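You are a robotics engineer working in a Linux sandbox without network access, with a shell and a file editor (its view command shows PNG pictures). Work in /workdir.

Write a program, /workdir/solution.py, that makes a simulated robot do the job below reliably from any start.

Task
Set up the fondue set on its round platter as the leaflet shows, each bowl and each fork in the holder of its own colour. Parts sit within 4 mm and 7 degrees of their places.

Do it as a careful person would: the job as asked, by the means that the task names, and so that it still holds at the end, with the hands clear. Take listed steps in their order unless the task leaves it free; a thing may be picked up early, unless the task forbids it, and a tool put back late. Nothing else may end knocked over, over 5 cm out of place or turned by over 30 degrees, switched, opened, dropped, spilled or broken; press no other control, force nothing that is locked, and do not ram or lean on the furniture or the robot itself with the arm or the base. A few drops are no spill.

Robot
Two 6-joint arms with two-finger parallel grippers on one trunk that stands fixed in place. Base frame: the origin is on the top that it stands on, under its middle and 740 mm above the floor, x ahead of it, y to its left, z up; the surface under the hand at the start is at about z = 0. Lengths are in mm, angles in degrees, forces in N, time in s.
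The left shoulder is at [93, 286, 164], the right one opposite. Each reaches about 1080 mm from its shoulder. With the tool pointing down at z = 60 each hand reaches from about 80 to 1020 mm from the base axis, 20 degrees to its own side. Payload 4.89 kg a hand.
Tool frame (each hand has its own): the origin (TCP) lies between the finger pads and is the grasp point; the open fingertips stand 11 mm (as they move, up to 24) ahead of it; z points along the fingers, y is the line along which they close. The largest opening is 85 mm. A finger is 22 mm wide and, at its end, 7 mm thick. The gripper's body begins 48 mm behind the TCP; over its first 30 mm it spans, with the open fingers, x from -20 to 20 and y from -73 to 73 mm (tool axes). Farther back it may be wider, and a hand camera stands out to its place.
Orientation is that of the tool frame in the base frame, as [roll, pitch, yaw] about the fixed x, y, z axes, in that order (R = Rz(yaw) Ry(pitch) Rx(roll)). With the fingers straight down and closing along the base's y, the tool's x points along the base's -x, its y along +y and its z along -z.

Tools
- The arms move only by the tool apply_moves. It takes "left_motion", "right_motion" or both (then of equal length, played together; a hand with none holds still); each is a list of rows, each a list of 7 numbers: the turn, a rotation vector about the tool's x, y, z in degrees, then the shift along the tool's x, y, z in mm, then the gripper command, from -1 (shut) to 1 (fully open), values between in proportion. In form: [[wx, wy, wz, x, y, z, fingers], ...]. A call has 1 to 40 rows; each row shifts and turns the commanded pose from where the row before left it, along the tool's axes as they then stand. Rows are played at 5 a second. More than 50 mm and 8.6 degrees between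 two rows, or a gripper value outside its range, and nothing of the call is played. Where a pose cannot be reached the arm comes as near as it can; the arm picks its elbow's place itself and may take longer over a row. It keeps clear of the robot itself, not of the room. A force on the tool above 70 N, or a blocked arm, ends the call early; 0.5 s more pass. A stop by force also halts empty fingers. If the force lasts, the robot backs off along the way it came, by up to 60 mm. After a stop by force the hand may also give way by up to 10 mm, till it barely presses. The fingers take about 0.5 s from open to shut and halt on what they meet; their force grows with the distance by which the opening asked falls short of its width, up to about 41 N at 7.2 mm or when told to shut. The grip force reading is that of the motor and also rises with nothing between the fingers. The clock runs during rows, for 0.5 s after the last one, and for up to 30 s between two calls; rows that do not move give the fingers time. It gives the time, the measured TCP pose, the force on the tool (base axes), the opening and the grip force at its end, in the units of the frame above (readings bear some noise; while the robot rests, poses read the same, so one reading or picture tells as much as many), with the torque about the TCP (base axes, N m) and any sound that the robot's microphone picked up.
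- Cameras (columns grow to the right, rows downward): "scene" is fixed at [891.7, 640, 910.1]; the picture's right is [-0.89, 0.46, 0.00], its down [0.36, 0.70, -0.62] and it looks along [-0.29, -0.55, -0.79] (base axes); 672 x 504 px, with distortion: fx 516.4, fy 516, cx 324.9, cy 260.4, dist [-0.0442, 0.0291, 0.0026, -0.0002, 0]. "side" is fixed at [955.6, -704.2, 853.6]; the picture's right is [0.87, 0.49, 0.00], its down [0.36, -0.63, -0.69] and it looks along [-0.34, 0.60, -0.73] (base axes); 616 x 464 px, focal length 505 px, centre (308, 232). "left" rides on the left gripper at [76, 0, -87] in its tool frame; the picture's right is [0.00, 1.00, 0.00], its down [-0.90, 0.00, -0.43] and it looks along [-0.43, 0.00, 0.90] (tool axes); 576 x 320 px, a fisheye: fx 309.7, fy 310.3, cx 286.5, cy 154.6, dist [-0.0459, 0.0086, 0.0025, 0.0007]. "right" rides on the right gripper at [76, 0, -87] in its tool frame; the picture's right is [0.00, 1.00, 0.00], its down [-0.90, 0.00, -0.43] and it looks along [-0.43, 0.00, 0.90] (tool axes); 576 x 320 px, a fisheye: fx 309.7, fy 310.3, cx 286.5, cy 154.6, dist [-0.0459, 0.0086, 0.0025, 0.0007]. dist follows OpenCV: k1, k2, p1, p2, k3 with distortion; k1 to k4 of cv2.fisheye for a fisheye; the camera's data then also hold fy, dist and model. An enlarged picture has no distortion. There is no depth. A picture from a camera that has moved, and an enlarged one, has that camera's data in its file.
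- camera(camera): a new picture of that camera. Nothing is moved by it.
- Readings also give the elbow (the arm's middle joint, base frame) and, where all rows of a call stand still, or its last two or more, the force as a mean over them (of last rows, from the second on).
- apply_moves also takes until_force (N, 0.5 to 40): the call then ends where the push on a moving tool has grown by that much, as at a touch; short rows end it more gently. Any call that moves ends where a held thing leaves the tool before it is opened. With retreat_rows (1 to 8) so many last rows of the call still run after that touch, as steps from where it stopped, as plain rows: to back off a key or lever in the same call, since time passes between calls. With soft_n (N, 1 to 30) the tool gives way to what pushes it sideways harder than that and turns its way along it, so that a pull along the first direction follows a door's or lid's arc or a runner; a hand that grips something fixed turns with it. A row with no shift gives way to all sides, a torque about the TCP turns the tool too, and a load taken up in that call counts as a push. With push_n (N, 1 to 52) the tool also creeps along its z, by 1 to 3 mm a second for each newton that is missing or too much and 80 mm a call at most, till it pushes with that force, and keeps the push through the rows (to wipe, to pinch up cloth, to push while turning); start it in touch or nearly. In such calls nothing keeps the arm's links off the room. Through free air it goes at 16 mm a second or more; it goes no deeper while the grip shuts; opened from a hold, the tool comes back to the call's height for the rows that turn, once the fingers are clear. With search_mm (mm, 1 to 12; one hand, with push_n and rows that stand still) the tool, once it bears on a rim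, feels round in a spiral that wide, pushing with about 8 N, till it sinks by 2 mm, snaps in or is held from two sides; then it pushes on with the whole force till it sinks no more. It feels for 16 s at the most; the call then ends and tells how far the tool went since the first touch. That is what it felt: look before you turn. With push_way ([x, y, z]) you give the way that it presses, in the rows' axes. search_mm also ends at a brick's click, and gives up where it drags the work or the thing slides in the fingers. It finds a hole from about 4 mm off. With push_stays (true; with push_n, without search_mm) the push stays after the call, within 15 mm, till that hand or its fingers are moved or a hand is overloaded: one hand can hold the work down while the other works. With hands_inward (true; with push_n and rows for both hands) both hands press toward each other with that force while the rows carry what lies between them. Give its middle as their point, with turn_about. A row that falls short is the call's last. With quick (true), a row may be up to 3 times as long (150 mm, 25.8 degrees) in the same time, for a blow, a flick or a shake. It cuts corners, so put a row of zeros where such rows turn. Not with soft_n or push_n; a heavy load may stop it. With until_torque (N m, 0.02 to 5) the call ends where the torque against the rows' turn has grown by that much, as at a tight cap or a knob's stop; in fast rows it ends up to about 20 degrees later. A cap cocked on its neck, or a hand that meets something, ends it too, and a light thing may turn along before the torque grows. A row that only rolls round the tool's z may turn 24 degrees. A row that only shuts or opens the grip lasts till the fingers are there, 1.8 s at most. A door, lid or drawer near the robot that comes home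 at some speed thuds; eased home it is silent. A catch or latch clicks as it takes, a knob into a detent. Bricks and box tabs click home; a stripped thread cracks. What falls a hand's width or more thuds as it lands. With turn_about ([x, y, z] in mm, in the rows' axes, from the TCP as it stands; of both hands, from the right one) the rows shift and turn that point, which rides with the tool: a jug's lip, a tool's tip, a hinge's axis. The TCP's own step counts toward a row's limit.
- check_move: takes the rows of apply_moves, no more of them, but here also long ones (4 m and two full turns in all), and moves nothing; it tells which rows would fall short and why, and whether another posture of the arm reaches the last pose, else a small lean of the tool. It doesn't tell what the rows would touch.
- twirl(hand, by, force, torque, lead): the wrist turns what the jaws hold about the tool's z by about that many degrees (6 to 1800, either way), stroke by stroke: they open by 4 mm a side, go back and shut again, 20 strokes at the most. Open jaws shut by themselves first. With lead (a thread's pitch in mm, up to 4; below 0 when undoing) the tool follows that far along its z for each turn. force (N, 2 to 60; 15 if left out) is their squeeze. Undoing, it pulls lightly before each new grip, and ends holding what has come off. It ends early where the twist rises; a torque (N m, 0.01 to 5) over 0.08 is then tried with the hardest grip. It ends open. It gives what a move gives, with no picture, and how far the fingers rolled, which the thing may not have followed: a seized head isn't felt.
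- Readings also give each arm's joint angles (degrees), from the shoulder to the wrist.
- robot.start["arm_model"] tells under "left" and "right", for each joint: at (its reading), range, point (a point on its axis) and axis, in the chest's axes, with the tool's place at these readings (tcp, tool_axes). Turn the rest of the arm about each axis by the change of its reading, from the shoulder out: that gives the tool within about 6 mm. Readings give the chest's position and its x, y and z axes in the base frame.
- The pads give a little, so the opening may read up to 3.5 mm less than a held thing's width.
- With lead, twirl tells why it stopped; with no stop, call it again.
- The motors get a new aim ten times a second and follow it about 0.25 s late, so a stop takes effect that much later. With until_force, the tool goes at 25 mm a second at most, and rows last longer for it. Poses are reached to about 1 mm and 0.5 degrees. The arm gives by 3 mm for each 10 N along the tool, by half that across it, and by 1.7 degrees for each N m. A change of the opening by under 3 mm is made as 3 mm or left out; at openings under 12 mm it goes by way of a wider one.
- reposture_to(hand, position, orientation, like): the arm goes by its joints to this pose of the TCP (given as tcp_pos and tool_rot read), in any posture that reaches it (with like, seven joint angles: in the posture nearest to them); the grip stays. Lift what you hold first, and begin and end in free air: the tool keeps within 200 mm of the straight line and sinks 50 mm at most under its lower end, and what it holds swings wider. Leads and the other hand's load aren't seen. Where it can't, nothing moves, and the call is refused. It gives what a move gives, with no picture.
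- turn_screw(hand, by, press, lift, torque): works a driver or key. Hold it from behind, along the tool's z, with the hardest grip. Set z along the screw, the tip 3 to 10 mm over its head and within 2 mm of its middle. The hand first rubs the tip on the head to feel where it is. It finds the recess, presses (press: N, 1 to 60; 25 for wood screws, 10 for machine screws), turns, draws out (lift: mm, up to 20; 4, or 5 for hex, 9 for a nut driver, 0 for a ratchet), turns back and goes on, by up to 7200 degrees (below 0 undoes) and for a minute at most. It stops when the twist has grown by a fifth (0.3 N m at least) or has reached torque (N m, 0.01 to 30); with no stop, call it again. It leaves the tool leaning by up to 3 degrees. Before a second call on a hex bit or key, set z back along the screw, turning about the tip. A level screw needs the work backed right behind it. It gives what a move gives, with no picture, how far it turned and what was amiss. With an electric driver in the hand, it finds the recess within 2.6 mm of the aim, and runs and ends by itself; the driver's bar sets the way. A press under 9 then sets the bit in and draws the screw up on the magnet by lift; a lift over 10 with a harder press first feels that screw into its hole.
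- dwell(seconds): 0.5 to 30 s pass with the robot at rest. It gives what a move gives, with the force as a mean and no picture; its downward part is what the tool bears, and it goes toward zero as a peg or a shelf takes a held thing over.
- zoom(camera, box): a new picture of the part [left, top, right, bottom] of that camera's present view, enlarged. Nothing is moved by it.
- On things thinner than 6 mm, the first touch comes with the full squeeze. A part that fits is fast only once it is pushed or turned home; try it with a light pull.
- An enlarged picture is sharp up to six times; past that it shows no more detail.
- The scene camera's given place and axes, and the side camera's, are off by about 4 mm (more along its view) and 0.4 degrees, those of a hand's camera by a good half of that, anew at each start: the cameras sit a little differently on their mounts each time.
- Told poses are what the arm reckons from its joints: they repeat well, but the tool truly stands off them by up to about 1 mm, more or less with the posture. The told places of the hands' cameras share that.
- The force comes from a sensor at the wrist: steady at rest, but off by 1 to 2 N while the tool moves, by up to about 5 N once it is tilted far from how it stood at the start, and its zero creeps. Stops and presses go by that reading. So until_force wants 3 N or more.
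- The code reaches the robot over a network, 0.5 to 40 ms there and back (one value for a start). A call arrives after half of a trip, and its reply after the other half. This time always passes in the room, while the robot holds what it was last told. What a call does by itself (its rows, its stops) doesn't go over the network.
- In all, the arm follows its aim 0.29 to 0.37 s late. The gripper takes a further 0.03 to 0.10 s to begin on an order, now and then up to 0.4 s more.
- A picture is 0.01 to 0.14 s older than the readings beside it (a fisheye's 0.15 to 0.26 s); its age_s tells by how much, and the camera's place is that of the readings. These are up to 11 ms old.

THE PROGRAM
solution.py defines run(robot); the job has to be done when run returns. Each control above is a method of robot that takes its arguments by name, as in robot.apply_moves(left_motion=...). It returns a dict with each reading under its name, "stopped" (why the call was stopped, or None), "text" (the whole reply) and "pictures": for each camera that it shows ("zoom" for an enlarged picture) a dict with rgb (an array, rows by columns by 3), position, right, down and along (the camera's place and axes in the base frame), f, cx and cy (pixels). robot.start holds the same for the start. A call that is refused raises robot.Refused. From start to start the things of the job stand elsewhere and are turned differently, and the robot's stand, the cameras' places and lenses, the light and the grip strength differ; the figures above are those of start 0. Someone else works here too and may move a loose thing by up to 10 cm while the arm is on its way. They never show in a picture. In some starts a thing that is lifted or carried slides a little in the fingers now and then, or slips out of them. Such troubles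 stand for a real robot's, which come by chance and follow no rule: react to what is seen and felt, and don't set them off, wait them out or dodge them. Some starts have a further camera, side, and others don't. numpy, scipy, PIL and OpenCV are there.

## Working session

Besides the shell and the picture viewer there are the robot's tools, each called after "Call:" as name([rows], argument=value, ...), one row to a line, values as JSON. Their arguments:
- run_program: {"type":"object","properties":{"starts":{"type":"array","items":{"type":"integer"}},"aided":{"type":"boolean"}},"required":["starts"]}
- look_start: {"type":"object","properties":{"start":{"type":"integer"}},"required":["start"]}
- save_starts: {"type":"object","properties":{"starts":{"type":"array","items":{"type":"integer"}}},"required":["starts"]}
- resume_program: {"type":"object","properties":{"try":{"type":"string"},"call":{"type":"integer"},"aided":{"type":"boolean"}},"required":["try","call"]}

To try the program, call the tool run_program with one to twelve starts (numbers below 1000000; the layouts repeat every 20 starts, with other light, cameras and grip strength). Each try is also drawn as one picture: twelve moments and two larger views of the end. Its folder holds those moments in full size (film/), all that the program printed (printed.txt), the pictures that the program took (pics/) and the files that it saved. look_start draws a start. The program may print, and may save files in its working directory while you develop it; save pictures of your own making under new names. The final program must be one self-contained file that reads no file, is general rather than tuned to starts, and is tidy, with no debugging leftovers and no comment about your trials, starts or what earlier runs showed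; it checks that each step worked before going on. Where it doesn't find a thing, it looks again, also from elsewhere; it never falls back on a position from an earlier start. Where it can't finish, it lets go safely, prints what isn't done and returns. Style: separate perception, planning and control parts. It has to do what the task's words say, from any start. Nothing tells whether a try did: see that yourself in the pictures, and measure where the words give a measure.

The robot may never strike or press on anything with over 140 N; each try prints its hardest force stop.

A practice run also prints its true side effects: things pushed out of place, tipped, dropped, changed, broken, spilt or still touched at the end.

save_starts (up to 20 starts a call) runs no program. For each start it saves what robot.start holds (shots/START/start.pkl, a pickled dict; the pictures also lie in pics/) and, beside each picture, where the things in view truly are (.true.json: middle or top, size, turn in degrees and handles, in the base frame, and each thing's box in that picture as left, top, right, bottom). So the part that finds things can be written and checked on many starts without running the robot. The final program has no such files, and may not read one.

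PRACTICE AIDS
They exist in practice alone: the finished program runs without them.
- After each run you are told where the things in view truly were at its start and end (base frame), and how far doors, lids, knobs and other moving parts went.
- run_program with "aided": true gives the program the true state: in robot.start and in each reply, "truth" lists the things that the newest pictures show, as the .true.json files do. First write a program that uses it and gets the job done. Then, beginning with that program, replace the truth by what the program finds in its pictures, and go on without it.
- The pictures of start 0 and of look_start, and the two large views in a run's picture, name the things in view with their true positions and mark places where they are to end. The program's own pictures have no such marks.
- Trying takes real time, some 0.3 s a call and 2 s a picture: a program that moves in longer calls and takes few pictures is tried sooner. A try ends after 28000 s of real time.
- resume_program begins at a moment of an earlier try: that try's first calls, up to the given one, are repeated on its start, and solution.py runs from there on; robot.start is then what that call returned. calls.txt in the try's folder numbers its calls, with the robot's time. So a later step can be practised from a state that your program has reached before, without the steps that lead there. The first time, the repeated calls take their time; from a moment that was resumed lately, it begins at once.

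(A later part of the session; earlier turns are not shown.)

```bash
cd /workdir && cat src/3_*.py
```

```text
# =============================================================================
# Perception: pictures, and fitting the shapes to them
# =============================================================================

def edge_field(image):
    """Thin edge ridges as (cos, sin) of twice their normal's angle, of strength 0 to 1."""
    across, along = (cv2.Sobel(image, cv2.CV_32F, *order) / 8 for order in ((1, 0), (0, 1)))
    xx, yy, xy = (across * across).sum(2), (along * along).sum(2), (across * along).sum(2)
    peak = cv2.dilate(np.sqrt(xx + yy), np.ones((3, 3), np.uint8)) + 1e-3
    weight = np.sqrt(xx + yy) / (peak ** 2 * (peak + 6))
    return np.dstack([(xx - yy) * weight, 2 * xy * weight])


def brightening(image, width):
    """Which way and how steeply the picture gets lighter over about this many pixels, of strength 0 to 1."""
    light = cv2.GaussianBlur(np.log(image[..., 0] + 6), (0, 0), width) * 0.375 * float(np.hypot(width, 1.2))
    slope = np.dstack([cv2.Sobel(light, cv2.CV_32F, *order) for order in ((1, 0), (0, 1))])
    return slope / np.sqrt(1 + (slope ** 2).sum(2, keepdims=True))


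def sample(image, pixels):
    """The image at an array of (column, row) pixels; zero outside it."""
    grid = np.asarray(pixels, np.float32).reshape(-1, pixels.shape[-2], 2)
    values = cv2.remap(image, grid, None, cv2.INTER_LINEAR, borderMode=cv2.BORDER_CONSTANT)
    return values.reshape(pixels.shape[:-1] + image.shape[2:])


def camera_pose(picture):
    u, _, vt = np.linalg.svd(np.array([picture[k] for k in ("right", "down", "along")], float).T)
    return frame(picture["position"], u @ vt)


class View:
    """An undistorted picture, with the poses of its camera and of the hand that carries it."""

    def __init__(self, picture, tool, mount, opening=None, white=(200, 200, 200)):
        self.image = cv2.GaussianBlur(np.asarray(picture["rgb"], np.float32), (0, 0), 0.9)
        self.size = np.array(self.image.shape[1::-1])
        self.focal = float(picture["f"])
        self.centre = np.array([picture["cx"], picture["cy"]], float) - 0.5
        self.tool, self.mount, self.opening, self.white = tool, mount, opening, white
        self._fields, self._paints = {}, {}

    def seen_from(self, axes):
        """The same view with its poses given in another frame."""
        twin = copy(self)
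        twin.tool = inv(axes) @ self.tool
        return twin

    @property
    def camera(self):
        return self.tool @ self.mount

    @property
    def eye(self):
        return self.camera[:3, 3]

    def project(self, points):
        local = carry(inv(self.camera), points)
        return local[..., :2] / np.maximum(local[..., 2:], 1e-3) * self.focal + self.centre

    def scale(self, point):
        """Pixels for each mm at this point."""
        return self.focal / max(carry(inv(self.camera), point)[2], 30)

    def shows(self, points):
        """Whether each point is inside the picture and not behind the fingers."""
        pixels = self.project(points)
        inside = ((pixels > 3) & (pixels < self.size - 4)).all(-1)
        if self.opening is None:
            return inside
        return inside & ~hand_blocks(carry(inv(self.tool), points), self.mount[:3, 3], self.opening)

    @cached_property
    def free(self):
        """A mask of the pixels that show the table rather than the fingers."""
        grid = np.stack(np.meshgrid(*(np.arange(2, n, 5) for n in self.size)), -1)
        rays = np.dstack([(grid - self.centre) / self.focal, np.ones(grid.shape[:2])])
        far = carry(self.mount, 300 * rays.reshape(-1, 3))
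        hidden = hand_blocks(far, self.mount[:3, 3], self.opening).reshape(grid.shape[:2])
        hidden = cv2.dilate(hidden.astype(np.float32), np.ones((3, 3), np.uint8))
        return 1 - cv2.resize(hidden, tuple(self.size))

    def edges_at(self, pixels, blur, signed):
        """The edge field, or if signed the brightening, at these pixels, widened to about blur pixels."""
        level = max(0, round(2 * np.log2(blur)))
        width, cell = 2 ** (level / 2), 2 ** max(0, (level - 1) // 2)
        if (level, signed) not in self._fields:
            edges = brightening(self.image, width)[::cell, ::cell] if signed else edge_field(self.image)
            if level and not signed:
                edges = cv2.GaussianBlur(edges, (0, 0), np.sqrt(width ** 2 - 1))[::cell, ::cell] * width
                edges /= np.maximum(1, norm(edges, axis=2, keepdims=True))
            self._fields[level, signed] = np.int16(edges * 10000)
        return sample(self._fields[level, signed], pixels / np.float32(cell)) * np.float32(1e-4)

    def paint(self, name):
        """How much each pixel has this colour, from 0 to 1."""
        if name not in self._paints:
            hue, saturation, value = cv2.split(cv2.cvtColor(self.image / np.float32(self.white), cv2.COLOR_RGB2HSV))
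            shades = [np.min([(width - np.abs(wrap(hue - centre))) / 50, saturation - pale, vivid - saturation,
                              value - dim, bright - value], axis=0)
                      for centre, width, pale, vivid, dim, bright in PAINTS[name]]
            self._paints[name] = np.uint8(255 * np.clip(10 * np.max(shades, axis=0) + 0.5, 0, 1))
        return self._paints[name] / np.float32(255)


def white_of(views):
    """The colour that grey things have in these views."""
    pixels = np.concatenate([view.image[::6, ::6][view.free[::6, ::6] > 0.99] for view in views])
    pixels = pixels[(pixels.max(1) < 245) & (pixels.max(1) > np.percentile(pixels.max(1), 40))]
    saturation = np.ptp(pixels, axis=1) / pixels.max(1)
    low, high = np.percentile(saturation, [3, 20])
    return np.median(pixels[(saturation >= low) & (saturation <= high)], axis=0)


def painted(views, rings, pose):
    """The share of these rings (colour, r, z) that the views show in their colour."""
    shares = [np.zeros(1)]
    for view, (colour, r, z) in product(views, rings):
        points = carry(pose, revolve(r, z, r / 4))
        shares.append(sample(view.paint(colour), view.project(points))[view.shows(points)])
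    return float(np.concatenate(shares).mean())


class Outline:
    """The edges of a model that one view shows: points, and normals in the picture."""

    def __init__(self, view, model, pose, others=()):
        self.view, self.signed = view, model[0][0].black
        solids, points, ways, plain = placed(model, pose), [], [], []
        for solid, at in solids:
            edge, way = solid.edges(carry(inv(at), view.eye))
            points.append(carry(at, edge))
            ways.append(way @ at[:3, :3].T)
            plain.append(np.full(len(edge), solid.plain))
        points, ways, plain = map(np.concatenate, (points, ways, plain))
        seen = view.shows(points)
        points, ways, plain = points[seen], ways[seen], plain[seen]
        for index, (solid, at) in enumerate(solids + list(others)):
            behind = plain & (solid.plain and index < len(solids))
            local, eye = carry(inv(at), points), carry(inv(at), view.eye)
            seen = np.ones(len(points), bool)
            seen[behind] = ~solid.blocks(local[behind], eye, behind=True)
            seen[~behind] = ~solid.blocks(local[~behind], eye)
            points, ways, plain = points[seen], ways[seen], plain[seen]
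        self.points = carry(inv(pose), points)
        way = view.project(points + 0.1 * ways) - view.project(points)
        self.normals = way[:, ::-1] * [1, -1] / (norm(way, axis=1, keepdims=True) + 1e-9)
        outward = view.project(points) - view.project(carry(pose, (0, 0, model[0][0].height / 2)))
        self.normals[(self.normals * outward).sum(1) < 0] *= -1
        self.scale = view.scale(points.mean(0)) if len(points) else 1.0

    def pixels(self, poses, every=1):
        local = (inv(self.view.camera) @ poses)[:, :3].astype(np.float32)
        local = local[..., :3] @ self.points[::every].T.astype(np.float32) + local[..., 3:]
        pixels = local[:, :2] * (np.float32(self.view.focal) / np.maximum(local[:, 2:], 1))
        return pixels.transpose(0, 2, 1) + self.view.centre.astype(np.float32)

    def match(self, poses, blur, most=120):
        """How well edges run under the outline in each pose: about 0 (none) to 1."""
        every = 1 + len(self.points) // most
        found = self.view.edges_at(self.pixels(poses, every), blur * self.scale, self.signed)
        x, y = self.normals[::every].T
        wanted = np.stack([x, y] if self.signed else [x * x - y * y, 2 * x * y], 1).astype(np.float32)
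        return found.reshape(len(poses), -1) @ wanted.ravel() / len(x)

    def slopes(self, pose, pivot):
        """How far each point moves along its normal for a unit step of the pose."""
        pixels = self.pixels(nudged(pose, 0.5 * np.vstack([np.eye(6), -np.eye(6)]), pivot))
        return ((pixels[:6] - pixels[6:]) * self.normals).sum(2).T / self.scale

    def misses(self, pose, gate):
        """The distance from each point to the nearest edge along its normal, and its weight."""
        reach = max(gate * self.scale, 1.2)
        steps = np.arange(-np.ceil(reach) - 1, np.ceil(reach) + 1.1, 0.5)
        probes = self.pixels(pose[None])[0][:, None] + steps[:, None] * self.normals[:, None]
        colours = sample(self.view.image, probes)
        change, steps = norm(colours[:, 2:] - colours[:, :-2], axis=2), steps[2:-2]
        before, here, after = change[:, :-2], change[:, 1:-1], change[:, 2:]
        merit = ((here >= after) & (here > before)) * np.sqrt(here) * np.exp(-(steps / reach) ** 2)
        best = np.arange(len(probes)), merit.argmax(1)
        before, here, after = before[best], here[best], after[best]
        finer = 0.25 * (before - after) / np.minimum(before - 2 * here + after, -1e-6)
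        weight = (merit[best] > 0) * here ** 2 / (here ** 2 + 16)
        return (steps[best[1]] + np.clip(finer, -0.5, 0.5)) / self.scale, weight


@dataclass
class Fit:
    pose: np.ndarray
    score: float = 0.0
    scores: list = field(default_factory=list)
    edges: int = 0
    paint: float = 0.0

    @property
    def merit(self):
        return self.score + 0.6 * self.paint

    @property
    def evidence(self):
        """How much of the pictures it explains; unlike the score, this favours the fit that shows more edges."""
        return self.edges * (self.score - 0.25)


def outlines(views, model, pose, others):
    found = [Outline(view, model, pose, others) for view in views]
    return [outline for outline in found if len(outline.points) >= 15]


def rate(views, model, pose, others=(), blur=0.4):
    """How well the views bear out the model in this pose."""
    seen = outlines(views, model, pose, others)
    scores = [float(outline.match(pose[None], blur, 1000)[0]) for outline in seen]
    weights = [len(outline.points) for outline in seen]
    return Fit(pose, np.average(scores, weights=weights) if seen else 0.0, scores, sum(weights))


def search(seen, pose, pivot, spread, count):
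    """The step within the spread that matches best, by sampling from coarse to fine."""
    random = np.random.default_rng(0)
    weights = np.array([len(outline.points) for outline in seen], float)
    slopes = np.vstack([outline.slopes(pose, pivot) for outline in seen])
    stiffness = slopes.T @ slopes / len(slopes)
    steps = random.uniform(-1, 1, (count, 6)) * spread
    steps[:count // 4] *= random.uniform(0, 1, (count // 4, 1))
    pixel = 1 / max(outline.scale for outline in seen)
    coarse = np.clip(np.sqrt(np.diag(stiffness) @ spread ** 2) / 8, 0.8, 6.0)
    for blur in np.geomspace(max(coarse, pixel), max(0.35, 0.7 * pixel), 7):
        poses = nudged(pose, steps, pivot)
        scores = weights @ [outline.match(poses, blur) for outline in seen] / weights.sum()
        order = np.argsort(0.02 * ((steps / spread) ** 2).sum(1) - scores)
        best = steps[order[:40]]
        scatter = inv(stiffness / (0.5 * blur) ** 2 + np.diag(9 / spread ** 2))
        noise = random.standard_normal((1200, 6)) @ np.linalg.cholesky(scatter).T
        steps = np.vstack([best, np.clip(np.repeat(best, 30, 0) + noise, -spread, spread)])
    return best[0]


def fit(views, model, pose, spread, others=(), pivot=(0, 0, 0), axes=np.eye(4), count=5000):
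    """Finds the model near the pose.

    spread: how far it may be shifted along and turned about the three axes (those
    of the frame axes); pivot: the model's point about which it turns.
    """
    spread = np.maximum(np.array(spread, float), 1e-3)
    moved = [view.seen_from(axes) for view in views]
    start, others = inv(axes) @ pose, placed(others, inv(axes))
    pivot = carry(start, pivot)
    seen = outlines(moved, model, start, others)
    if not seen:
        return Fit(pose)
    step = search(seen, start, pivot, spread, count)
    for gates in ((0.9, 0.7), (0.6, 0.5, 0.5)):
        seen = outlines(moved, model, nudged(start, step, pivot)[0], others)
        for gate in gates:
            now = nudged(start, step, pivot)[0]
            stiffness, pull = np.diag(9 / spread ** 2), -9 * step / spread ** 2
            for outline in seen:
                slopes = outline.slopes(now, pivot + step[:3])
                miss, weight = outline.misses(now, gate)
                noise = 0.3 + 0.7 / outline.scale
                weight = weight / (1 + (miss / (0.5 * gate + 0.3 / outline.scale)) ** 2) / noise ** 2
                stiffness = stiffness + slopes.T @ (slopes * weight[:, None])
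                pull = pull + slopes.T @ (weight * miss)
            step = step + np.linalg.solve(stiffness, pull)
    found = rate(moved, model, nudged(start, step, pivot)[0], others)
    return replace(found, pose=axes @ found.pose)


class Overview:
    """A stretch of the table as several views from above show it, laid onto level planes."""
    CELL = 1.25

    def __init__(self, views, low=(230, -600), high=(820, 600)):
        self.views, self.low = views, np.array(low, float)
        self.size = tuple(int(n) for n in np.subtract(high, low) / self.CELL)
        self._edges = {}

    def _merge(self, images, z, treat=lambda layer: layer):
        """The sum of the images laid onto the plane at z, and how many show each place."""
        plane = np.array([[self.CELL, 0, self.low[0]], [0, self.CELL, self.low[1]], [0, 0, z], [0, 0, 1]])
        total = count = 0
        for view, image in zip(self.views, images):
            lens = np.array([[view.focal, 0, view.centre[0]], [0, view.focal, view.centre[1]], [0, 0, 1]])
            layer, free = (cv2.warpPerspective(each, lens @ inv(view.camera)[:3] @ plane, self.size,
                                               flags=cv2.INTER_LINEAR | cv2.WARP_INVERSE_MAP)
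                           for each in (image, view.free))
            free = cv2.erode(free, np.ones((5, 5), np.uint8))
            total, count = total + np.atleast_3d(treat(layer)) * free[..., None], count + free
        return total, count

    def _ring(self, radii, slack):
        half = int((max(radii) + 2 * slack) / self.CELL) + 1
< truncated lines 295-306 >
... z not in self._edges:
            self._edges = dict(list(self._edges.items())[-1:])
            self._edges[z] = self._merge([view.image for view in self.views], z, edge_field)
        edges, count = self._edges[z]
        ring, x, y = self._ring(radii, slack)
        votes = self._filter(edges[..., 0], ring * (x * x - y * y)) + self._filter(edges[..., 1], ring * 2 * x * y)
        return votes / np.maximum(self._filter(count, ring), 1.3)

    def paint(self, rings, support):
        """For each place, how well colours match these rings (colour, r, z) round it."""
        votes = 0
        for colour, r, z in rings:
            total, count = self._merge([view.paint(colour) for view in self.views], support + z)
            ring = self._ring([r], 1.2)[0]
            votes = votes + self._filter(total[..., 0], ring) / np.maximum(self._filter(count, ring), 1.3)
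        return votes / len(rings)

    def bars(self, colour, length, z):
        """For each place, how well it is the middle of a narrow bar of this colour, lying at height z."""
        total, count = self._merge([view.paint(colour) for view in self.views], z)
        shares = total[..., 0] / np.maximum(count, 1.3)
        half = int((length / 2 + 16) / self.CELL)
        x, y = np.meshgrid(*[np.arange(-half, half + 1) * self.CELL] * 2)
        votes = []
        for angle in np.radians(np.arange(0, 180, 12)):
            along, across = np.abs([x * np.cos(angle) + y * np.sin(angle), y * np.cos(angle) - x * np.sin(angle)])
            core, flanks = ((along < length / 2) & (np.abs(across - offset) < 3) for offset in (0, 14))
            votes.append(self._filter(shares, core / core.sum() - flanks / flanks.sum()))
        return np.max(votes, axis=0)

    def value(self, votes, points):
        return sample(votes, (points[..., :2] - self.low) / self.CELL)

    def peaks(self, votes, gap):
        """The places of the best votes, best first and at least gap apart."""
        votes = votes.copy()
        for _ in range(40):
            row, column = np.unravel_index(votes.argmax(), votes.shape)
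            if votes[row, column] < 0.15:
                return
            yield self.low + self.CELL * np.array([column, row])
            cv2.circle(votes, (int(column), int(row)), int(gap / self.CELL), 0, -1)


def find_platter(overview):
    """The platter's pose, from its round edge and the pattern of its holders."""
    votes = overview.rims([PLATTER_RADIUS], PLATTER_TOP, 3) + overview.rims([31.3], PLATTER_TOP + 6, 2.5)
    holders = [(overview.rims([27.3], PLATTER_TOP + 6, 2.5), RING_PLACES),
               (overview.rims([7], PLATTER_TOP + 12, 2.5), SOCKET_PLACES)]
    fits = []
    for centre in islice(overview.peaks(votes, 30), 2):
        poses = np.array([shift(*centre) @ turn(z=angle) for angle in range(360)])
        merit = sum(overview.value(rims, (poses[:, None] @ places)[..., 3]).mean(1) for rims, places in holders)
        fits.append(fit(overview.views, PLATTER, poses[merit.argmax()], (8, 8, 0, 0, 0, 4)))
    best = max(fits, key=lambda found: found.score, default=None)
    return best.pose if best and best.score > 0.18 else None


def find_parts(overview, kind, paint, allowed, supports, others=(), most=3):
    """Fits of a part that stands at one of these heights, at the places where the overview suggests it."""
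    votes = np.max([overview.paint(paint, z) + (overview.rims(kind.rims, z + kind.height) * 2 if kind.rims else 0)
                    for z in supports], axis=0)
    low, high = min(supports), max(supports)
    model = CAP if kind.model is FORK else kind.model
    leans = (0,) if kind.stand else (0, 35) if kind.radius < 30 else (0, 9, 25) if others else (0, 9)
    rise, spin, pivot = (high - low) / 2 + 4, 10 if kind.period else 0, (0, 0, paint[-1][2])
    fits = []
    for centre in islice(filter(allowed, overview.peaks(votes, 18)), most):
        pose = shift(*centre, (low + high) / 2 + 2)
        if kind.period:
            pose = best_turn(overview.views, kind.model, shift(*centre, high), kind.period)
        found = max((fit(overview.views, model, pose, (7, 7, rise, lean, lean, spin), others, pivot) for lean in leans),
                    key=lambda found: found.score - 0.03 * (tilt(found.pose) > 0.1))
        found.paint = painted(overview.views, paint, found.pose)
        fits.append(found)
    return fits


def find_near(views, kind, paint, pose, others):
    """Fits of a part at this pose and close to it."""
    spin = 5 * bool(kind.period)
    fits = [fit(views, kind.model, pose, spread, others, (0, 0, kind.depth / 2), count=9000)
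            for spread in ((2, 2, 1, 8, 8, spin), (6, 6, 8, 10, 10, spin))]
    for found in fits:
        found.paint = painted(views, paint, found.pose)
    return fits


def best_slope(views, model, level, middle):
    """The pose of a lying part, a little turned and sloped from this level one, that matches the views best."""
    poses = np.array([level @ turn(x=yaw) @ turn(y=slope) @ shift(z=-middle)
                      for yaw, slope in product((-3, 0, 3), range(-18, 19, 6))])
    seen = outlines(views, model, poses[len(poses) // 2], ())
    scores = sum((outline.match(poses, 2.5) for outline in seen), np.zeros(len(poses))) / (len(seen) + 1)
    return Fit(poses[scores.argmax()], scores.max())


def weaker_end(views, model, pose, middle, others):
    """The score of the end of a part that matches less; a mere edge of a mat can pass for only one of them."""
    ends = [[0.0], [0.0]]
    for outline, upper in product(outlines(views, model, pose, others), (False, True)):
        end, kept = copy(outline), (outline.points[:, 2] > middle) == upper
        end.points, end.normals = outline.points[kept], outline.normals[kept]
        ends[upper] += list(end.match(pose[None], 0.4, 1000)) * kept.sum() if kept.any() else []
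    return min(map(np.mean, ends))


def find_fallen(overview, kind, colour, allowed, others, supports, most=4):
    """Fits of a part that lies on its side or upside down, level or propped on something."""
    views, (low, high) = overview.views, kind.bar or (0, kind.height)
    model, middle, heights = kind.shown(turn(y=90)), (low + high) / 2, np.add(supports, kind.radius)
    if kind.bar:
        rings = [(colour, 2, z) for z in np.linspace(low, high, 6)[1:-1]]
        layers = [overview.bars(colour, high - low, z) for z in heights]
    else:
        rings = [(colour, share * kind.radius, middle) for share in (0.55, 0.75)]
        layers = [overview.paint(rings, z - middle) + 4 * overview.rims([kind.radius - 3, middle], z, 3)
                  for z in heights]
    fits = []
    for centre in islice(filter(allowed, overview.peaks(np.max(layers, axis=0), 25)), most):
        if kind.bar:
            z = heights[np.argmax([overview.value(layer, centre[None]) for layer in layers])]
            ways = product([z], range(0, 360, 9), (90, 55) if z > 40 else (90,))
        else:
            ways = product(heights, range(0, 360, 20), (90,))
        guesses = [best_slope(views, model, shift(*centre, z) @ turn(z=angle) @ turn(y=slant), middle)
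                   for z, angle, slant in ways]
        poses = [guess.pose for guess in sorted(guesses, key=lambda guess: -guess.score)[:3]]
        poses += [] if kind.bar else [kind.reversed(shift(*centre, np.mean(supports)))]
        for pose in poses:
            spread = (12, 6, 10, 5, 8, 0) if kind.bar else (9, 9, 12, 10, 10, 0)
            found = fit(views, model, pose, spread, others, (0, 0, middle), pose)
            if not kind.bar and tilt(found.pose) < 130:
                found.score = min(found.score, 1.5 * weaker_end(views, kind.model, found.pose, middle, others))
            fits.append(replace(found, paint=painted(views, rings, found.pose)))
    return fits


def either_way(views, kind, paint, found, others):
    """The better of a fit and the one with its ends exchanged; a top that faces the camera has to show its colour."""
    def weight(each):
        facing = [view for view in views if carry(inv(each.pose), view.eye)[2] > kind.height + 20]
        share = painted(facing, paint, each.pose) if facing else 0.4
        return each.evidence + 100 * min(share - 0.4, 0.3 * bool(kind.flank)) + 8 * (each is found)

    pose = kind.reversed(found.pose)
    other = fit(views, kind.model, pose, (5, 5, 9, 10, 10, 0), others, (0, 0, kind.height / 2), pose, 9000)
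    trace("  either way", pt(found.pose), found.score, weight(found), pt(other.pose), other.score, weight(other))
    return max(found, other, key=weight)


def close_fit(views, kind, paint, pose, others, upset):
    """A loose part's pose from close views; one that stands level is set square on its support."""
    pivot, spin = (0, 0, kind.paint[-1][2]), 8 * bool(kind.period)
    lean = 9 if kind.stand else 20 if kind.radius < 30 else 6
    if kind.shown(pose) is LYING_LEG:
        found = fit(views, LYING_LEG, pose, (20, 14, 20, 8, 22, 0), others, (0, 0, kind.height / 2), pose, 20000)
        return max(found, rate(views, LEG, found.pose, others), key=lambda each: min(each.scores, default=0))
    found = fit(views, kind.shown(pose), pose, (8, 8, 8, lean, lean, spin), others, pivot, pose, 9000)
    if upset and kind.waists and not kind.stand:
        found = either_way(views, kind, paint, found, others)
    if tilt(found.pose) > 3 or kind.model is FORK:
        return found
    x, y, z = carry(found.pose, pivot) - pivot
    support = min((0, MAT_TOP + bool(kind.stand), PLATTER_TOP), key=lambda height: abs(height - z))
    z, rise = (support, 0) if abs(support - z) < 2.5 else (z, 2)
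    level = shift(x, y, z) @ turn(z=heading(found.pose))
    return fit(views, kind.shown(pose), level, (2, 2, rise, 0, 0, spin / 4), others, pivot, count=500)


def swung_fork(view, held):
    """A held fork's pose in the tool frame, swung between the pads to where its neck shows."""
    swings = np.outer(np.arange(-12, 12, 0.1), [0, 0, 0, *view.tool[:3, 1]])
    poses = nudged(view.tool @ held, swings, carry(view.tool, (0, 0, 10)))
    for neck in outlines([view], NECK, view.tool @ held, ()):
        scores = neck.match(poses, 0.4)
        trace("  held fork", (inv(view.tool) @ poses[scores.argmax()] - held)[:3, 3], scores.max())
        if scores.max() > 0.25:
            return inv(view.tool) @ poses[scores.argmax()]
    return held


def held_pose(views, kind, held):
    """A held part's pose in the tool frame: about as it was, or else slid and turned between the pads."""
    tool, pivot = views[0].tool, carry(inv(held), (0, 0, 12))
    spreads = (((1.5, 3, 1.5, 2, 1, 1.5), (6, 3, 14, 4, 12, 3)) if kind.wall else
               ((1.5, 3, 1.5, 0.5, 3 if kind.stand else 1, 0), (6, 3, 14, 1, 12, 0)))
    still, slid = (fit(views, kind.model, tool @ held, spread, (), pivot, tool) for spread in spreads)
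    trace("  held", *[x for f in (still, slid) for x in (carry(inv(tool) @ f.pose, pivot) - (0, 0, 12), rotation_vector(inv(tool) @ f.pose @ inv(held)), f.score)])
    return inv(tool) @ (slid if slid.score > still.score + 0.04 else still).pose


def seated_fit(view, kind, paint, seat, others):
    """The fit of a part that the view shows in its seat; None if it is not there or sits askew."""
    spin = 5 * bool(kind.period)
    if kind.lean:
        seated = fit([view], kind.model, seat, (3.5, 3.5, 1, 9, 9, 0), others, (0, 0, kind.depth / 2), count=9000)
        askew = tilt(seated.pose) > kind.slant
    else:
        seated, free = (fit([view], kind.model, seat, spread, others, (0, 0, paint[-1][2]))
                        for spread in ((3.5, 3.5, 1, 0, 0, spin), (7, 7, 9, 12, 12, spin)))
        trace("  free", pt(inv(seat) @ free.pose), free.score)
        askew = free.score > seated.score + 0.12
    share = painted([view], paint, seated.pose)
    trace("  verify", pt(inv(seat) @ seated.pose), seated.score, share)
    return seated if seated.score > 0.22 and share > 0.4 and not askew else None


def best_turn(views, model, pose, period):
    """The turn about its own axis at which a part's handles or eyes match best."""
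    return max((pose @ turn(z=angle) for angle in np.arange(0, period, 4)),
               key=lambda turned: rate(views, model, turned, blur=2.0).score)


def find_board(views, corners, guesses, spread):
    """The corners of a flat thing near one of these poses, as a list with one entry or none."""
    best = max((fit(views, board(corners), guess, spread) for guess in guesses),
               key=lambda found: found.score * len(found.scores) ** 0.5)
    trace("  board", pt(best.pose), best.score)
    return [carry(best.pose, corners)] if best.score > 0.2 else []


def find_leaflet(views, platter):
    """The leaflet on its stand, looked for between the platter and the robot."""
    guesses = [shift(platter[0, 3] - back, platter[1, 3] + aside)
               for back, aside in product((100, 220), (-300, -150, 0, 150, 300))]
    return find_board(views, LEAFLET_CORNERS, guesses, (70, 90, 0, 0, 0, 25))


def find_mats(views, platter):
    """The mats that the parts come on, looked for on both sides of the platter."""
    guesses = [[shift(platter[0, 3] + ahead, platter[1, 3] + side) for ahead in (-50, 0, 50)] for side in (-320, 320)]
    return [mat for poses in guesses for mat in find_board(views, MAT_CORNERS, poses, (35, 50, 0, 0, 0, 8))]


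def holder_colours(views, platter, places, r, z):
    """The colour of the holder at each of these places, each colour being used once."""
    shares = [[painted(views, [(colour, r, z)], platter @ at) for colour in COLOURS] for at in places]
    return [COLOURS[index] for index in linear_sum_assignment(shares, maximize=True)[1]]


def hand_eye(views, platter):
    """Corrects a hand camera's mount so that its views agree on one platter pose."""
    marks = np.array([carry(at, (0, 0, solid.height)) for solid, at in PLATTER[1:]])
    pivot, sightings = platter[:3, 3], []
    for view in views:
        found = fit([view], PLATTER, platter, (10, 10, 7, 1.5, 1.5, 2.5), pivot=(0, 0, 40), count=12000)
        shown = view.shows(carry(found.pose, marks))
        if found.score > 0.25 and shown.sum() >= 5:
            sightings.append((view, marks[shown], view.project(carry(found.pose, marks[shown]))))
    if len(sightings) < len(views) - 1:
        return None
    told = views[0].mount

    def unpack(x):
        return (told @ nudged(np.eye(4), x[:6], np.zeros(3))[0],
                nudged(platter, [x[6], x[7], 0, 0, 0, x[8]], pivot)[0])

    def errors(x):
        mount, pose = unpack(x)
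        misses = [0.1 * x[:6] / [3, 3, 3, 0.5, 0.5, 0.5]]
        for view, points, pixels in sightings:
            view.mount = mount
            misses.append((view.project(carry(pose, points)) - pixels).ravel() / view.scale(pivot))
        return np.concatenate(misses)

    solution = least_squares(errors, np.zeros(9), loss="soft_l1", f_scale=0.3)
    return unpack(solution.x) if np.percentile(np.abs(solution.fun), 90) < 0.8 else None
```

```bash
cd /workdir && cat src/4_*.py src/5_*.py
```

```text
# =============================================================================
# Planning: room for the arm, grips and ways
# =============================================================================

WIDE, NARROW = 16.0, 8.0        # how much wider than a part the fingers open: where there is room, and else
HOVER = 18.0                    # how high over its holder a part is looked at
CRUISE = 80.0                   # the height of loose things, which may have been moved into the way
WITHDRAWAL = 70.0               # how far a hand draws back from a rod that it has handed over
TOUCHING = 1000.0               # the cost of a pose in which the hand would touch something


def camera_at(x, y, z, yaw=0.0, pitch=CAMERA_PITCH):
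    """The tool pose that puts the hand's camera at this place; by default it looks straight down."""
    return shift(x, y, z) @ turn(z=yaw) @ DOWN @ turn(y=pitch) @ frame(-CAMERA_PLACE)


def surroundings(kind, pose, margin):
    """Points that enclose a part, to aim a picture at."""
    reach = kind.radius * (1.25 if kind.period else 1) + margin
    return carry(pose, np.vstack([revolve(reach, z, reach / 2) for z in (0, kind.height)]))


def box_points(low, high, spacing):
    return np.stack(np.meshgrid(*(segment(a, b, spacing) for a, b in zip(low, high))), -1).reshape(-1, 3)


@lru_cache(maxsize=None)
def hand_points(opening):
    """Points on the front faces and the long edges of the hand."""
    points = []
    for low, high in hand_boxes(min(opening, WIDEST)):
        grid = box_points(low, high, 4 if high[2] > -45 else 8)
        points.append(grid[(grid[:, 2] == high[2]) | ((grid == low) | (grid == high))[:, :2].all(1)])
    return np.concatenate(points)


def hand_bulk(tool, opening):
    """Points that fill the hand and the wrist behind it, for the other hand to keep off."""
    boxes = [*hand_boxes(opening), ((-48, -48, -290), (48, 48, -150))]
    return carry(tool, np.concatenate([box_points(low, high, 4) for low, high in boxes]))


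class Limb:
    """The links of one arm: where they stand for a pose of the tool, and what it can reach."""
    UPPER, FORE, FOLDED, SHOULDER_HEIGHT, THICKNESS = 425.0, 392.0, 210.0, 164.0, 38.0
    BALL = np.concatenate([revolve(48 * np.sin(a), -48 * np.cos(a), 18) for a in np.linspace(0, 1.6, 5)])

    def __init__(self, base):
        self.base = np.array(base, float)
        self.side = np.sign(self.base[1])
        self.obstacle = np.zeros((0, 3))    # points that the upper arm has to keep off

    def bearing(self, pose):
        """The direction in which the arm reaches out to this pose."""
        x, y = pose[:2, 3] - self.base
        return np.degrees(np.arctan2(y, x))

    def wrist_turn(self, pose):
        """The tool's heading against the arm's; the wrist cannot pass through a half turn."""
        return wrap(heading(pose) - self.bearing(pose))

    def way(self, start, goal, stride, swing):
        """Poses along the straight line to the goal, turning the way that the wrist allows."""
        first, last = (self.bearing(pose) + self.wrist_turn(pose) for pose in (start, goal))
        lean = turn(z=-first) @ frame(axes=start[:3, :3])
        change = rotation_vector(inv(lean) @ turn(z=-last) @ goal)
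        offset = goal[:3, 3] - start[:3, 3]
        count = max(1, int(np.ceil(max(norm(offset) / stride, (abs(last - first) + norm(change)) / swing))))
        return [frame(start[:3, 3] + t * offset) @ turn(z=first + t * (last - first)) @ lean @ turn(*t * change)
                for t in np.arange(1, count + 1) / count]

    def _wrist(self, tool):
        """The wrist's two joints behind the tool, and the axes of the plane in which the arm bends."""
        centre = carry(tool, (0, 0, -242))
        x, y = centre[:2] - self.base
        angle = np.arctan2(y, x) + self.side * np.arcsin(133 / max(np.hypot(x, y), 134))
        ahead, across = np.array([np.cos(angle), np.sin(angle), 0]), np.array([-np.sin(angle), np.cos(angle), 0])
        outward = np.cross(tool[:3, 2], across)
        return centre, centre - 100 * outward / max(norm(outward), 1e-6), ahead, self.side * across

    def spare(self, tool):
        """The room left before the arm is stretched out or folded up, or its upper part meets the obstacle."""
        _, joint, ahead, outside = self._wrist(tool)
        shoulder = np.append(self.base, self.SHOULDER_HEIGHT) - 138 * outside
        out, up = (joint - shoulder) @ ahead, joint[2] - shoulder[2]
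        span = np.hypot(out, up)
        bend = (self.UPPER ** 2 + span ** 2 - self.FORE ** 2) / (2 * self.UPPER * span)
        rise = np.arctan2(up, out) + np.arccos(np.clip(bend, -1, 1))
        gaps = norm(np.cross(self.obstacle - shoulder, np.cos(rise) * ahead + [0, 0, np.sin(rise)]), axis=1)
        return min(self.UPPER + self.FORE - 9 - span, span - self.FOLDED, gaps.min(initial=np.inf) - self.THICKNESS)

    def strain(self, tool):
        """A cost for coming near the arm's limits; infinite beyond them."""
        spare, twist = self.spare(tool), self.wrist_turn(tool)
        if spare < 0 or abs(twist) > 148:
            return np.inf
        return (max(0.0, 20 - spare) / 2.5) ** 2 + (twist / 120) ** 2

    def points(self, tool, opening):
        """Points on the underside of the hand and the wrist."""
        centre, joint, _, outside = self._wrist(tool)
        spine = np.vstack([segment(centre, joint, 30), segment(joint - 20 * outside, joint + 150 * outside, 30)])
        return np.vstack([carry(tool, hand_points(round(opening))), (spine[:, None] + self.BALL).reshape(-1, 3)])


class Terrain:
    """The height of everything on the table, grown by several margins."""
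    CELL, LOW, SIZE = 2.0, np.array([0.0, -900.0]), np.array([550, 900])
    PENALTIES = {1: TOUCHING, 4: 30.0, 8: 8.0, 14: 2.0}
    TRAVEL = 22

    def __init__(self, points, mats):
        self.floor = np.full(self.SIZE, 0.5, np.float32)
        for corners in mats:
            cv2.fillConvexPoly(self.floor, np.int32(np.column_stack(self._cells(corners)[::-1])), MAT_TOP - 2)
        heights = np.full(self.SIZE, -100, np.float32)
        np.maximum.at(heights, self._cells(points), points[:, 2])
        self.levels = {}
        for margin in (*self.PENALTIES, self.TRAVEL):
            size = 2 * int(margin / self.CELL) + 1
            disc = cv2.getStructuringElement(cv2.MORPH_ELLIPSE, (size, size))
            self.levels[margin] = cv2.dilate(heights, disc) + margin

    def _cells(self, points):
        return tuple(np.clip((points[:, :2] - self.LOW) / self.CELL, 0, self.SIZE - 1).astype(int).T)

    def crowding(self, points):
        """A cost for coming near things, or for touching the table or a mat."""
        cells = self._cells(points)
        counts = [(self.levels[margin][cells] > points[:, 2]).sum() for margin in self.PENALTIES]
        return (sum(penalty * (1 + count / 100) for penalty, count in zip(self.PENALTIES.values(), counts) if count)
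                + TOUCHING * (points[:, 2] < self.floor[cells]).any())

    def lift(self, points, margin=TRAVEL, lowest=MAT_TOP):
        """How much higher the points have to be to pass over everything."""
        floor = np.maximum(self.levels[margin][self._cells(points)], lowest + margin)
        return max(0.0, float((floor - points[:, 2]).max()))

    def bears(self, points):
        """Whether a thing with these points rests on something, as nearly as views from afar can tell."""
        return points[:, 2].min() > -14 and self.lift(points - (0, 0, 12), 8) > 0


def route(terrain, limb, start, goal, opening, load):
    """Poses that lead up from the start, over or round what is in the way, and down to the goal."""
    def profile(corners):
        poses = [start] + [pose for a, b in zip(corners, corners[1:]) for pose in limb.way(a, b, 20, 7)]
        lifts = [terrain.lift(np.vstack([limb.points(pose, opening), carry(pose, load)]), lowest=CRUISE)
                 for pose in poses]
        need = np.pad([pose[2, 3] for pose in poses] + np.array(lifts), 1, "edge")
        need = np.max([need[:-2], need[1:-1], need[2:]], axis=0)
        need = np.minimum(np.maximum.accumulate(need), np.maximum.accumulate(need[::-1])[::-1])
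        poses = [shift(z=z - pose[2, 3]) @ pose for z, pose in zip(need, poses)]
        short = max(0.0, min(limb.spare(start), limb.spare(goal), 16) - 1 - min(map(limb.spare, poses)))
        return 20 * len(poses) + 3 * need.max() + 200 * short, short, poses

    ways = [profile([start, goal])]
    if ways[0][1] or max(pose[2, 3] for pose in ways[0][2]) > max(start[2, 3], goal[2, 3]) + 110:
        line = limb.way(start, goal, 20, 7)
        along = np.arctan2(*(goal - start)[1::-1, 3])
        for share, aside in product((0.3, 0.55, 0.8), (-200, -130, -70, 70, 130, 200)):
            via = shift(-aside * np.sin(along), aside * np.cos(along)) @ line[int(share * len(line))]
            ways.append(profile([start, via, goal]))
    poses = min(ways, key=lambda way: way[0])[2]
    return [poses[0], *poses, poses[-1], goal]


def viewpoints(terrain, limb, pose, kind, hover, opening):
    """Two tool poses from which to look at a part: one off to the side, then the one over its grip."""
    def clear(tool):
        return shift(z=terrain.lift(limb.points(tool, opening), 14)) @ tool

    hover, top = clear(hover), carry(pose, (0, 0, kind.height))
    drop = carry(hover, CAMERA_PLACE)[2] - top[2] + 40
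    middle = carry(inv(hover), top)[1]
    sides = [clear(shift(-back, 0, 40) @ hover @ shift(-15, middle + side * 0.45 * drop))
             for back, side in product((0, 30, 60), (-1, 1))]
    return min(sides, key=lambda tool: tool[2, 3] + 0.3 * apart(tool, hover)
               + 0.1 * norm(tool[:2, 3] - limb.base) + 3 * limb.strain(tool)), hover


def grips(kind):
    """The tool poses, in the part's frame, by which it can be held, with a cost for each."""
    reach = finger_reach(kind.width)
    if kind.wall:
        return [(polar(kind.wall, spot, kind.tips + reach) @ turn(z=side) @ DOWN, 0.0)
                for spot, side in product(kind.spots, (90, 270))]
    bite = min(8.0, (kind.height - kind.tips) / 2)
    return [(turn(z=spot) @ shift(z=kind.tips + bite + abs(lean) / 20) @ DOWN @ turn(y=lean) @ shift(z=bite - reach),
             (lean / 7) ** 2) for spot, lean in product(kind.spots, range(-40, 41, 10))]


def cross_grip(kind):
    """The grip from above on a lying rod, with its foot on the camera's side, by which it can be handed over."""
    return shift(kind.radius - 2.2 - finger_reach(kind.width), 0, kind.waists[0]) @ turn(y=90)


def is_workable(tool):
    """Whether the hand can lean so close to the table; it can do so less to the side of its camera."""
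    return tool[2, 2] < 0 and -0.72 < tool[2, 0] < 0.85 and abs(tool[2, 1]) < 0.27


def restings(kind, held):
    """How the hand can lay a fallen part down, most upright first: its slant and pose, and the tool's pose.

    A round part that is let go at the second of these slants settles upright by itself.
    """
    ways = []
    for slant, side in product((90,) if kind.stand else (0, 30, 80, 98, 140, 180), (0, 180)):
        lying = turn(y=slant) @ shift(z=-kind.waists[0])
        lying = shift(z=-carry(lying, kind.hull)[:, 2].min()) @ lying
        ways.append((slant, lying, lying @ turn(z=side - heading(inv(held))) @ inv(held)))
    return [way for way in ways if is_workable(way[2])]


def loose_grips(kind, pose):
    """Grips at any lean across a fallen part, the fingertips above what it lies on; dearer if they right it less."""
    reach, floor = finger_reach(kind.width), carry(pose, kind.hull)[:, 2].min()
    corners = [(x, y * (kind.width / 2 + 7.5), reach) for x, y in product((-11, 11), (-1, 1))]
    options = []
    for spot, lean, waist in product(kind.spots, range(-180, 180, 10), kind.waists):
        aim = turn(z=spot) @ shift(z=waist) @ DOWN @ turn(y=lean)
        if is_workable(pose @ aim) and (ways := restings(kind, inv(aim))):
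            lean_of = tilt(pose @ aim @ DOWN)
            bites = [(aim @ shift(aside, 0, bite - reach), ways[0][0] + (lean_of / 12) ** 2 + 2 * abs(aside) - bite)
                     for aside, bite in ((0, 8), (0, 4), (-6, 4), (6, 4), (-9, 3), (9, 3))]
            options += [bite for bite in bites if carry(pose @ bite[0], corners)[:, 2].min() > floor + 1][:1]
    return options


def squeezed(held, grip):
    """Where a part comes to lie in the tool frame when the pads close on it and square it up."""
    roll = np.degrees(np.arcsin(held[1, 2]))
    axis = np.cross(held[:3, 2], (0, 1, 0))
    squared = nudged(held, [0, 0, 0, *(-roll * axis / norm(axis))], np.zeros(3))[0]
    return shift(y=-(squared @ grip)[1, 3]) @ squared


def posture_cost(terrain, limb, tool, opening, rise):
    strain = max(limb.strain(tool), limb.strain(shift(z=rise) @ tool))
    if np.isinf(strain):
        return strain
    points = limb.points(tool, opening)
    body = points[carry(inv(tool), points)[:, 2] < -45]
    return strain + terrain.crowding(points) + TOUCHING * (body[:, 2].min() < MAT_TOP + 3)


def choose_spin(terrain, limb, kind, seat, held):
    """The turn about its axis in which a held part is best set down, and its cost."""
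    spins = np.arange(0, 360, kind.period or 15)
    costs = [posture_cost(terrain, limb, seat @ turn(z=spin) @ inv(held), kind.width + NARROW, kind.depth + HOVER)
             for spin in spins]
    return spins[np.argmin(costs)], min(costs)


def open_places(terrain, limb, mats):
    """The few places well inside the mats and within easy reach that have most room round them."""
    funnel = np.vstack([revolve(r, 0.6 * r, 12) for r in range(20, 200, 20)])
    flats = [shift(*point) for mat in mats for point in board_points((2 * mat + mat.mean(0)) / 3, 20)]
    near = [flat for flat in flats if 300 < norm(flat[:2, 3] - limb.base) < 560]
    near.sort(key=lambda flat: terrain.lift(carry(flat, funnel), 8, 0))
    return near[:18:3]


def choose_rest(terrain, limb, kind, places, held):
    """Where and how a fallen part is best laid down at one of these places: its pose, the tool's, and the cost."""
    best, ways = (None, None, np.inf), restings(kind, held)
    for (slant, lying, tool), place, yaw in product(ways, places, range(0, 360, 20)):
        at, cost = place @ turn(z=yaw), slant - ways[0][0]
        if cost < best[2]:
            cost += posture_cost(terrain, limb, at @ tool, kind.width + NARROW, 80)
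        if cost < best[2]:
            hull = carry(shift(z=2) @ at @ lying, kind.hull)
            cost += terrain.crowding(hull) + max(0.0, hull[:, 0].max() - 690)
            best = min(best, (at @ lying, at @ tool, cost), key=lambda option: option[2])
    return best


def choose_grip(terrain, limb, opening, pose, options, planned, onward):
    """Of these grips, the one that leaves the hand most room, with the cost of what follows it."""
    picks = [(cost + 600 * (pose @ grip)[2, 1] ** 2 - 5 * np.array_equal(grip, planned)
              + posture_cost(terrain, limb, pose @ grip, opening, 80), index, grip)
             for index, (grip, cost) in enumerate(options)]
    best_cost, best = np.inf, None
    for cost, _, grip in sorted(picks)[:60]:
        if cost < min(best_cost, TOUCHING):
            cost += onward(inv(grip))
        if cost < best_cost:
            best_cost, best = cost, grip
    return best, best_cost


def choose_shove(terrain, limb, kind, pose):
    """The shut hand's poses before and after it pushes a lying rod by one end, to where it can be gripped."""
    options = []
    for rod, aside, length in product(kind.poses_alike(pose), (-35, -15, 0, 15, 35), (26, 40, 60)):
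        bearing = np.degrees(np.arctan2(*-rod[1::-1, 2]))
        way, moved = polar(length, bearing + aside)[:3, 3], shift(*polar(length - 8, bearing + aside / 2)[:2, 3]) @ pose
        hull = carry(shift(z=3) @ moved, kind.hull)
        room = min(posture_cost(terrain, limb, end @ cross_grip(kind), kind.width + NARROW, 80)
                   for end in kind.poses_alike(moved))
        gain = 0.2 * min(room + terrain.crowding(hull), 2 * TOUCHING) + 10 * max(0.0, hull[:, 0].max() - 720)
        for yaw, bite, offset in product(range(0, 360, 90), (3, -0.6), (-7, 0, 7)):
            tips = shift(*carry(rod, (0, 0, kind.height + (10 if yaw % 180 else 13)))) @ turn(z=bearing)
            start = tips @ shift(0, offset, finger_reach(0) - bite) @ turn(z=yaw) @ DOWN
            cost = max(posture_cost(terrain, limb, shift(*share * way) @ start, 0, 80) for share in (0, 0.5, 1))
            if cost < TOUCHING:
                options.append((cost + gain - 10 * bite + abs(offset - aside / 5) - abs(aside), len(options), start, shift(*way) @ start))
    return min(options)[2:] if options else None


def meeting_pose(terrain, giver, taker, held, load):
    """The pose in which one hand, pointing level, holds a rod upright for the other to take from above."""
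    options = []
    for x, y in product((520, 570, 620), (60, 130, 200, 270)):
        place = shift(x, y * giver.side, 230)
        tool = place @ turn(z=giver.bearing(place)) @ DOWN @ turn(y=-90)
        tool = shift(z=terrain.lift(np.vstack([giver.points(tool, WIDEST), carry(tool @ held, load)]))) @ tool
        above = shift(*tool[:2, 3], tool[2, 3] + 200) @ DOWN
        strain = giver.strain(tool) + giver.strain(tool @ shift(z=-WITHDRAWAL))
        options.append((strain - min(taker.spare(above), 60) - 0.1 * x, len(options), tool))
    return min(options)[2]


def way_out(terrain, limb, kind, tool, held):
    """The tool's pose, drawn along a lying rod until its foot is out from under things, if the hand has room."""
    pose = tool @ held
    axis = carry(pose, segment((0, 0, 0), (0, 0, kind.height), 3))
    ways = takewhile(lambda way: terrain.crowding(limb.points(way @ tool, kind.width + NARROW)) < TOUCHING,
                     (shift(*length * pose[:2, 2]) for length in range(10, 130, 10)))
    return min([shift(), *ways], key=lambda way: terrain.lift(carry(way, axis), 4) + 0.3 * norm(way[:2, 3])) @ tool


def way_up(limb, tool, height):
    """The pose over this one at travelling height, drawn toward the shoulder as far as the arm needs."""
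    inward = (limb.base - tool[:2, 3]) / norm(limb.base - tool[:2, 3])
    poses = [shift(*back * inward, max(0, height - tool[2, 3])) @ tool for back in range(0, 200, 10)]
    return max(poses, key=lambda pose: min(limb.spare(pose), 15))


def offsets(kind):
    """Sideways offsets at which to try a hole: first none, then on a widening spiral."""
    return [polar(kind.play * np.sqrt(k), 137.5 * k)[:2, 3] for k in range(5 if kind.firm else 18)]



# =============================================================================
# The scene: what is known of the parts and where they belong
# =============================================================================

@dataclass(eq=False)
class Part:
    """A part of the set. Its seat is given in the platter's frame, and so is its pose once it is fitted."""
    sort: str
    seat: np.ndarray
    colour: str = ""
    holder: "Part" = None       # the part that it is centred on
    cover: "Part" = None        # the part that hides it or rests on it
    pose: np.ndarray = None
    fitted: bool = False
    upset: bool = False         # whether something went wrong with it, so that it may lie anywhere and anyhow
    left_at: np.ndarray = None  # where it was last let go
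    stood_at: np.ndarray = None  # where a rod last stood in its stand
    missed_at: list = field(default_factory=list)

    @property
    def name(self):
        return f"{self.colour} {self.sort}".strip()

    @property
    def kind(self):
        return KINDS[self.sort]

    @property
    def paint(self):
        return [(colour or self.colour, r, z) for colour, r, z in self.kind.paint]

    @property
    def is_standing_rod(self):
        return self.kind.stand is not None and tilt(self.pose) < 20

    @property
    def has_fallen(self):
        return bool(self.kind.waists) and tilt(self.pose) > 50

    @property
    def opening(self):
        """How far the fingers open to take it; a fallen part tends to lie close by something."""
        return min(WIDEST, self.kind.width + (NARROW if self.has_fallen else WIDE))

    def raised(self, height):
        """Its pose when lifted: along its own axis out of a stand, else straight up."""
        return self.pose @ shift(z=height) if self.is_standing_rod else shift(z=height) @ self.pose

    def home(self):
        """The pose in which it is set down again where it was taken from."""
        if not self.is_standing_rod:
            return self.pose
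        return upright(self.pose @ shift(z=0.45 * self.kind.stand.height), self.pose[2, 3])


def parts_list(ring_colours, tube_colours):
    """The parts in the leaflet's order."""
    guard = Part("guard", shift(z=173))
    pan = Part("pan", shift(z=108), cover=guard)
    trivet = Part("trivet", shift(z=104), cover=pan)
    crown = Part("crown", shift(z=50), cover=trivet)
    cup = Part("cup", shift(z=PLATTER_TOP), cover=crown)
    tin = Part("tin", shift(z=26), holder=cup, cover=crown)
    crown.holder, pan.holder, guard.holder = cup, trivet, pan
    return ([cup, tin, crown] + [Part("leg", at @ shift(z=1), cover=trivet) for at in SOCKET_PLACES] + [trivet]
            + [Part("bowl", at, colour) for at, colour in zip(RING_PLACES, ring_colours)] + [pan, guard]
            + [Part("fork", at, colour) for at, colour in zip(TUBE_PLACES, tube_colours)])


class Scene:
    """The platter, the parts, and the other things that the hands have to keep off."""

    def __init__(self):
        self.platter, self.parts, self.stands = None, [], []
        self.mats, self.leaflet = [], []    # these flat things are known by their corners
        self.other_hand = np.zeros((0, 3))

    def pose_of(self, part):
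        return self.platter @ part.pose if part.fitted else part.pose

    def seat_of(self, part):
        """The part's seat: on the part that carries it, as near the platter's middle as its play allows."""
        offset = part.holder.pose[:2, 3] if part.holder and part.holder.fitted else np.zeros(2)
        share = max(0.0, 1 - (part.kind.play - 0.5) / (norm(offset) + 1e-6))
        return self.platter @ shift(*share * offset) @ part.seat

    def is_seated(self, part, pose):
        """Whether the part, in this pose, sits in its place."""
        kind, error = part.kind, inv(self.seat_of(part)) @ pose
        askew = abs(wrap(heading(error), kind.period)) if kind.period else 0.0
        return norm(error[:2, 3]) < 3.5 and abs(error[2, 3]) < 2.5 and tilt(error) < kind.slant and askew < 5

    def note_fitted(self, part, pose):
        part.pose, part.fitted = inv(self.platter) @ pose, True

    def note_loose(self, part, pose):
        """Notes where a loose part is, and the stand under it if it is a rod standing on a mat."""
        part.pose, part.fitted = pose, False
        if pose is not None and part.is_standing_rod and pose[2, 3] < MAT_TOP + 7:
            part.stood_at, at = pose, upright(part.home(), MAT_TOP)
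            self.stands = [each for each in self.stands if apart(each[1], at) > 19] + [(part.kind.stand, at)]

    def assembly(self, *without):
        """The platter with the parts that sit firmly on it, as one model."""
        return PLATTER + [each for part in self.parts if part.fitted and part.sort != "fork" and part not in without
                          for each in placed(part.kind.model, part.pose)]

    def solids(self, *without):
        known = [(PLATTER, self.platter)] + [(part.kind.model, self.pose_of(part)) for part in self.parts
                                             if part.pose is not None and part not in without]
        return [each for model, pose in known for each in placed(model, pose)]

    def terrain(self, *without, other_hand=True):
        points = [carry(at, solid.skin) for solid, at in self.solids(*without) + self.stands]
        points += [board_points(corners, 1.5) for corners in self.leaflet]
        return Terrain(np.vstack(points + [self.other_hand] * other_hand), self.mats)

    @contextmanager
    def keeping_off(self, other_hand):
        self.other_hand = other_hand
        try:
            yield
        finally:
            self.other_hand = np.zeros((0, 3))

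    def is_on_platter(self, place):
        return norm(place - self.platter[:2, 3]) < PLATTER_RADIUS

    def is_vacant(self, place, part, gap=np.inf):
        """Whether the part may be at this place: clear of the others, or at least this far from their middles."""
        for other in self.parts:
            if other is not part and other.pose is not None and not (other.fitted and other.pose[2, 3] > 100):
                axis = carry(self.pose_of(other), segment((0, 0, other.paint[0][2]), (0, 0, other.paint[-1][2]), 5))
                if norm(axis[:, :2] - place, axis=1).min() < min(gap, other.kind.radius + part.kind.radius / 2):
                    return False
        return True
```

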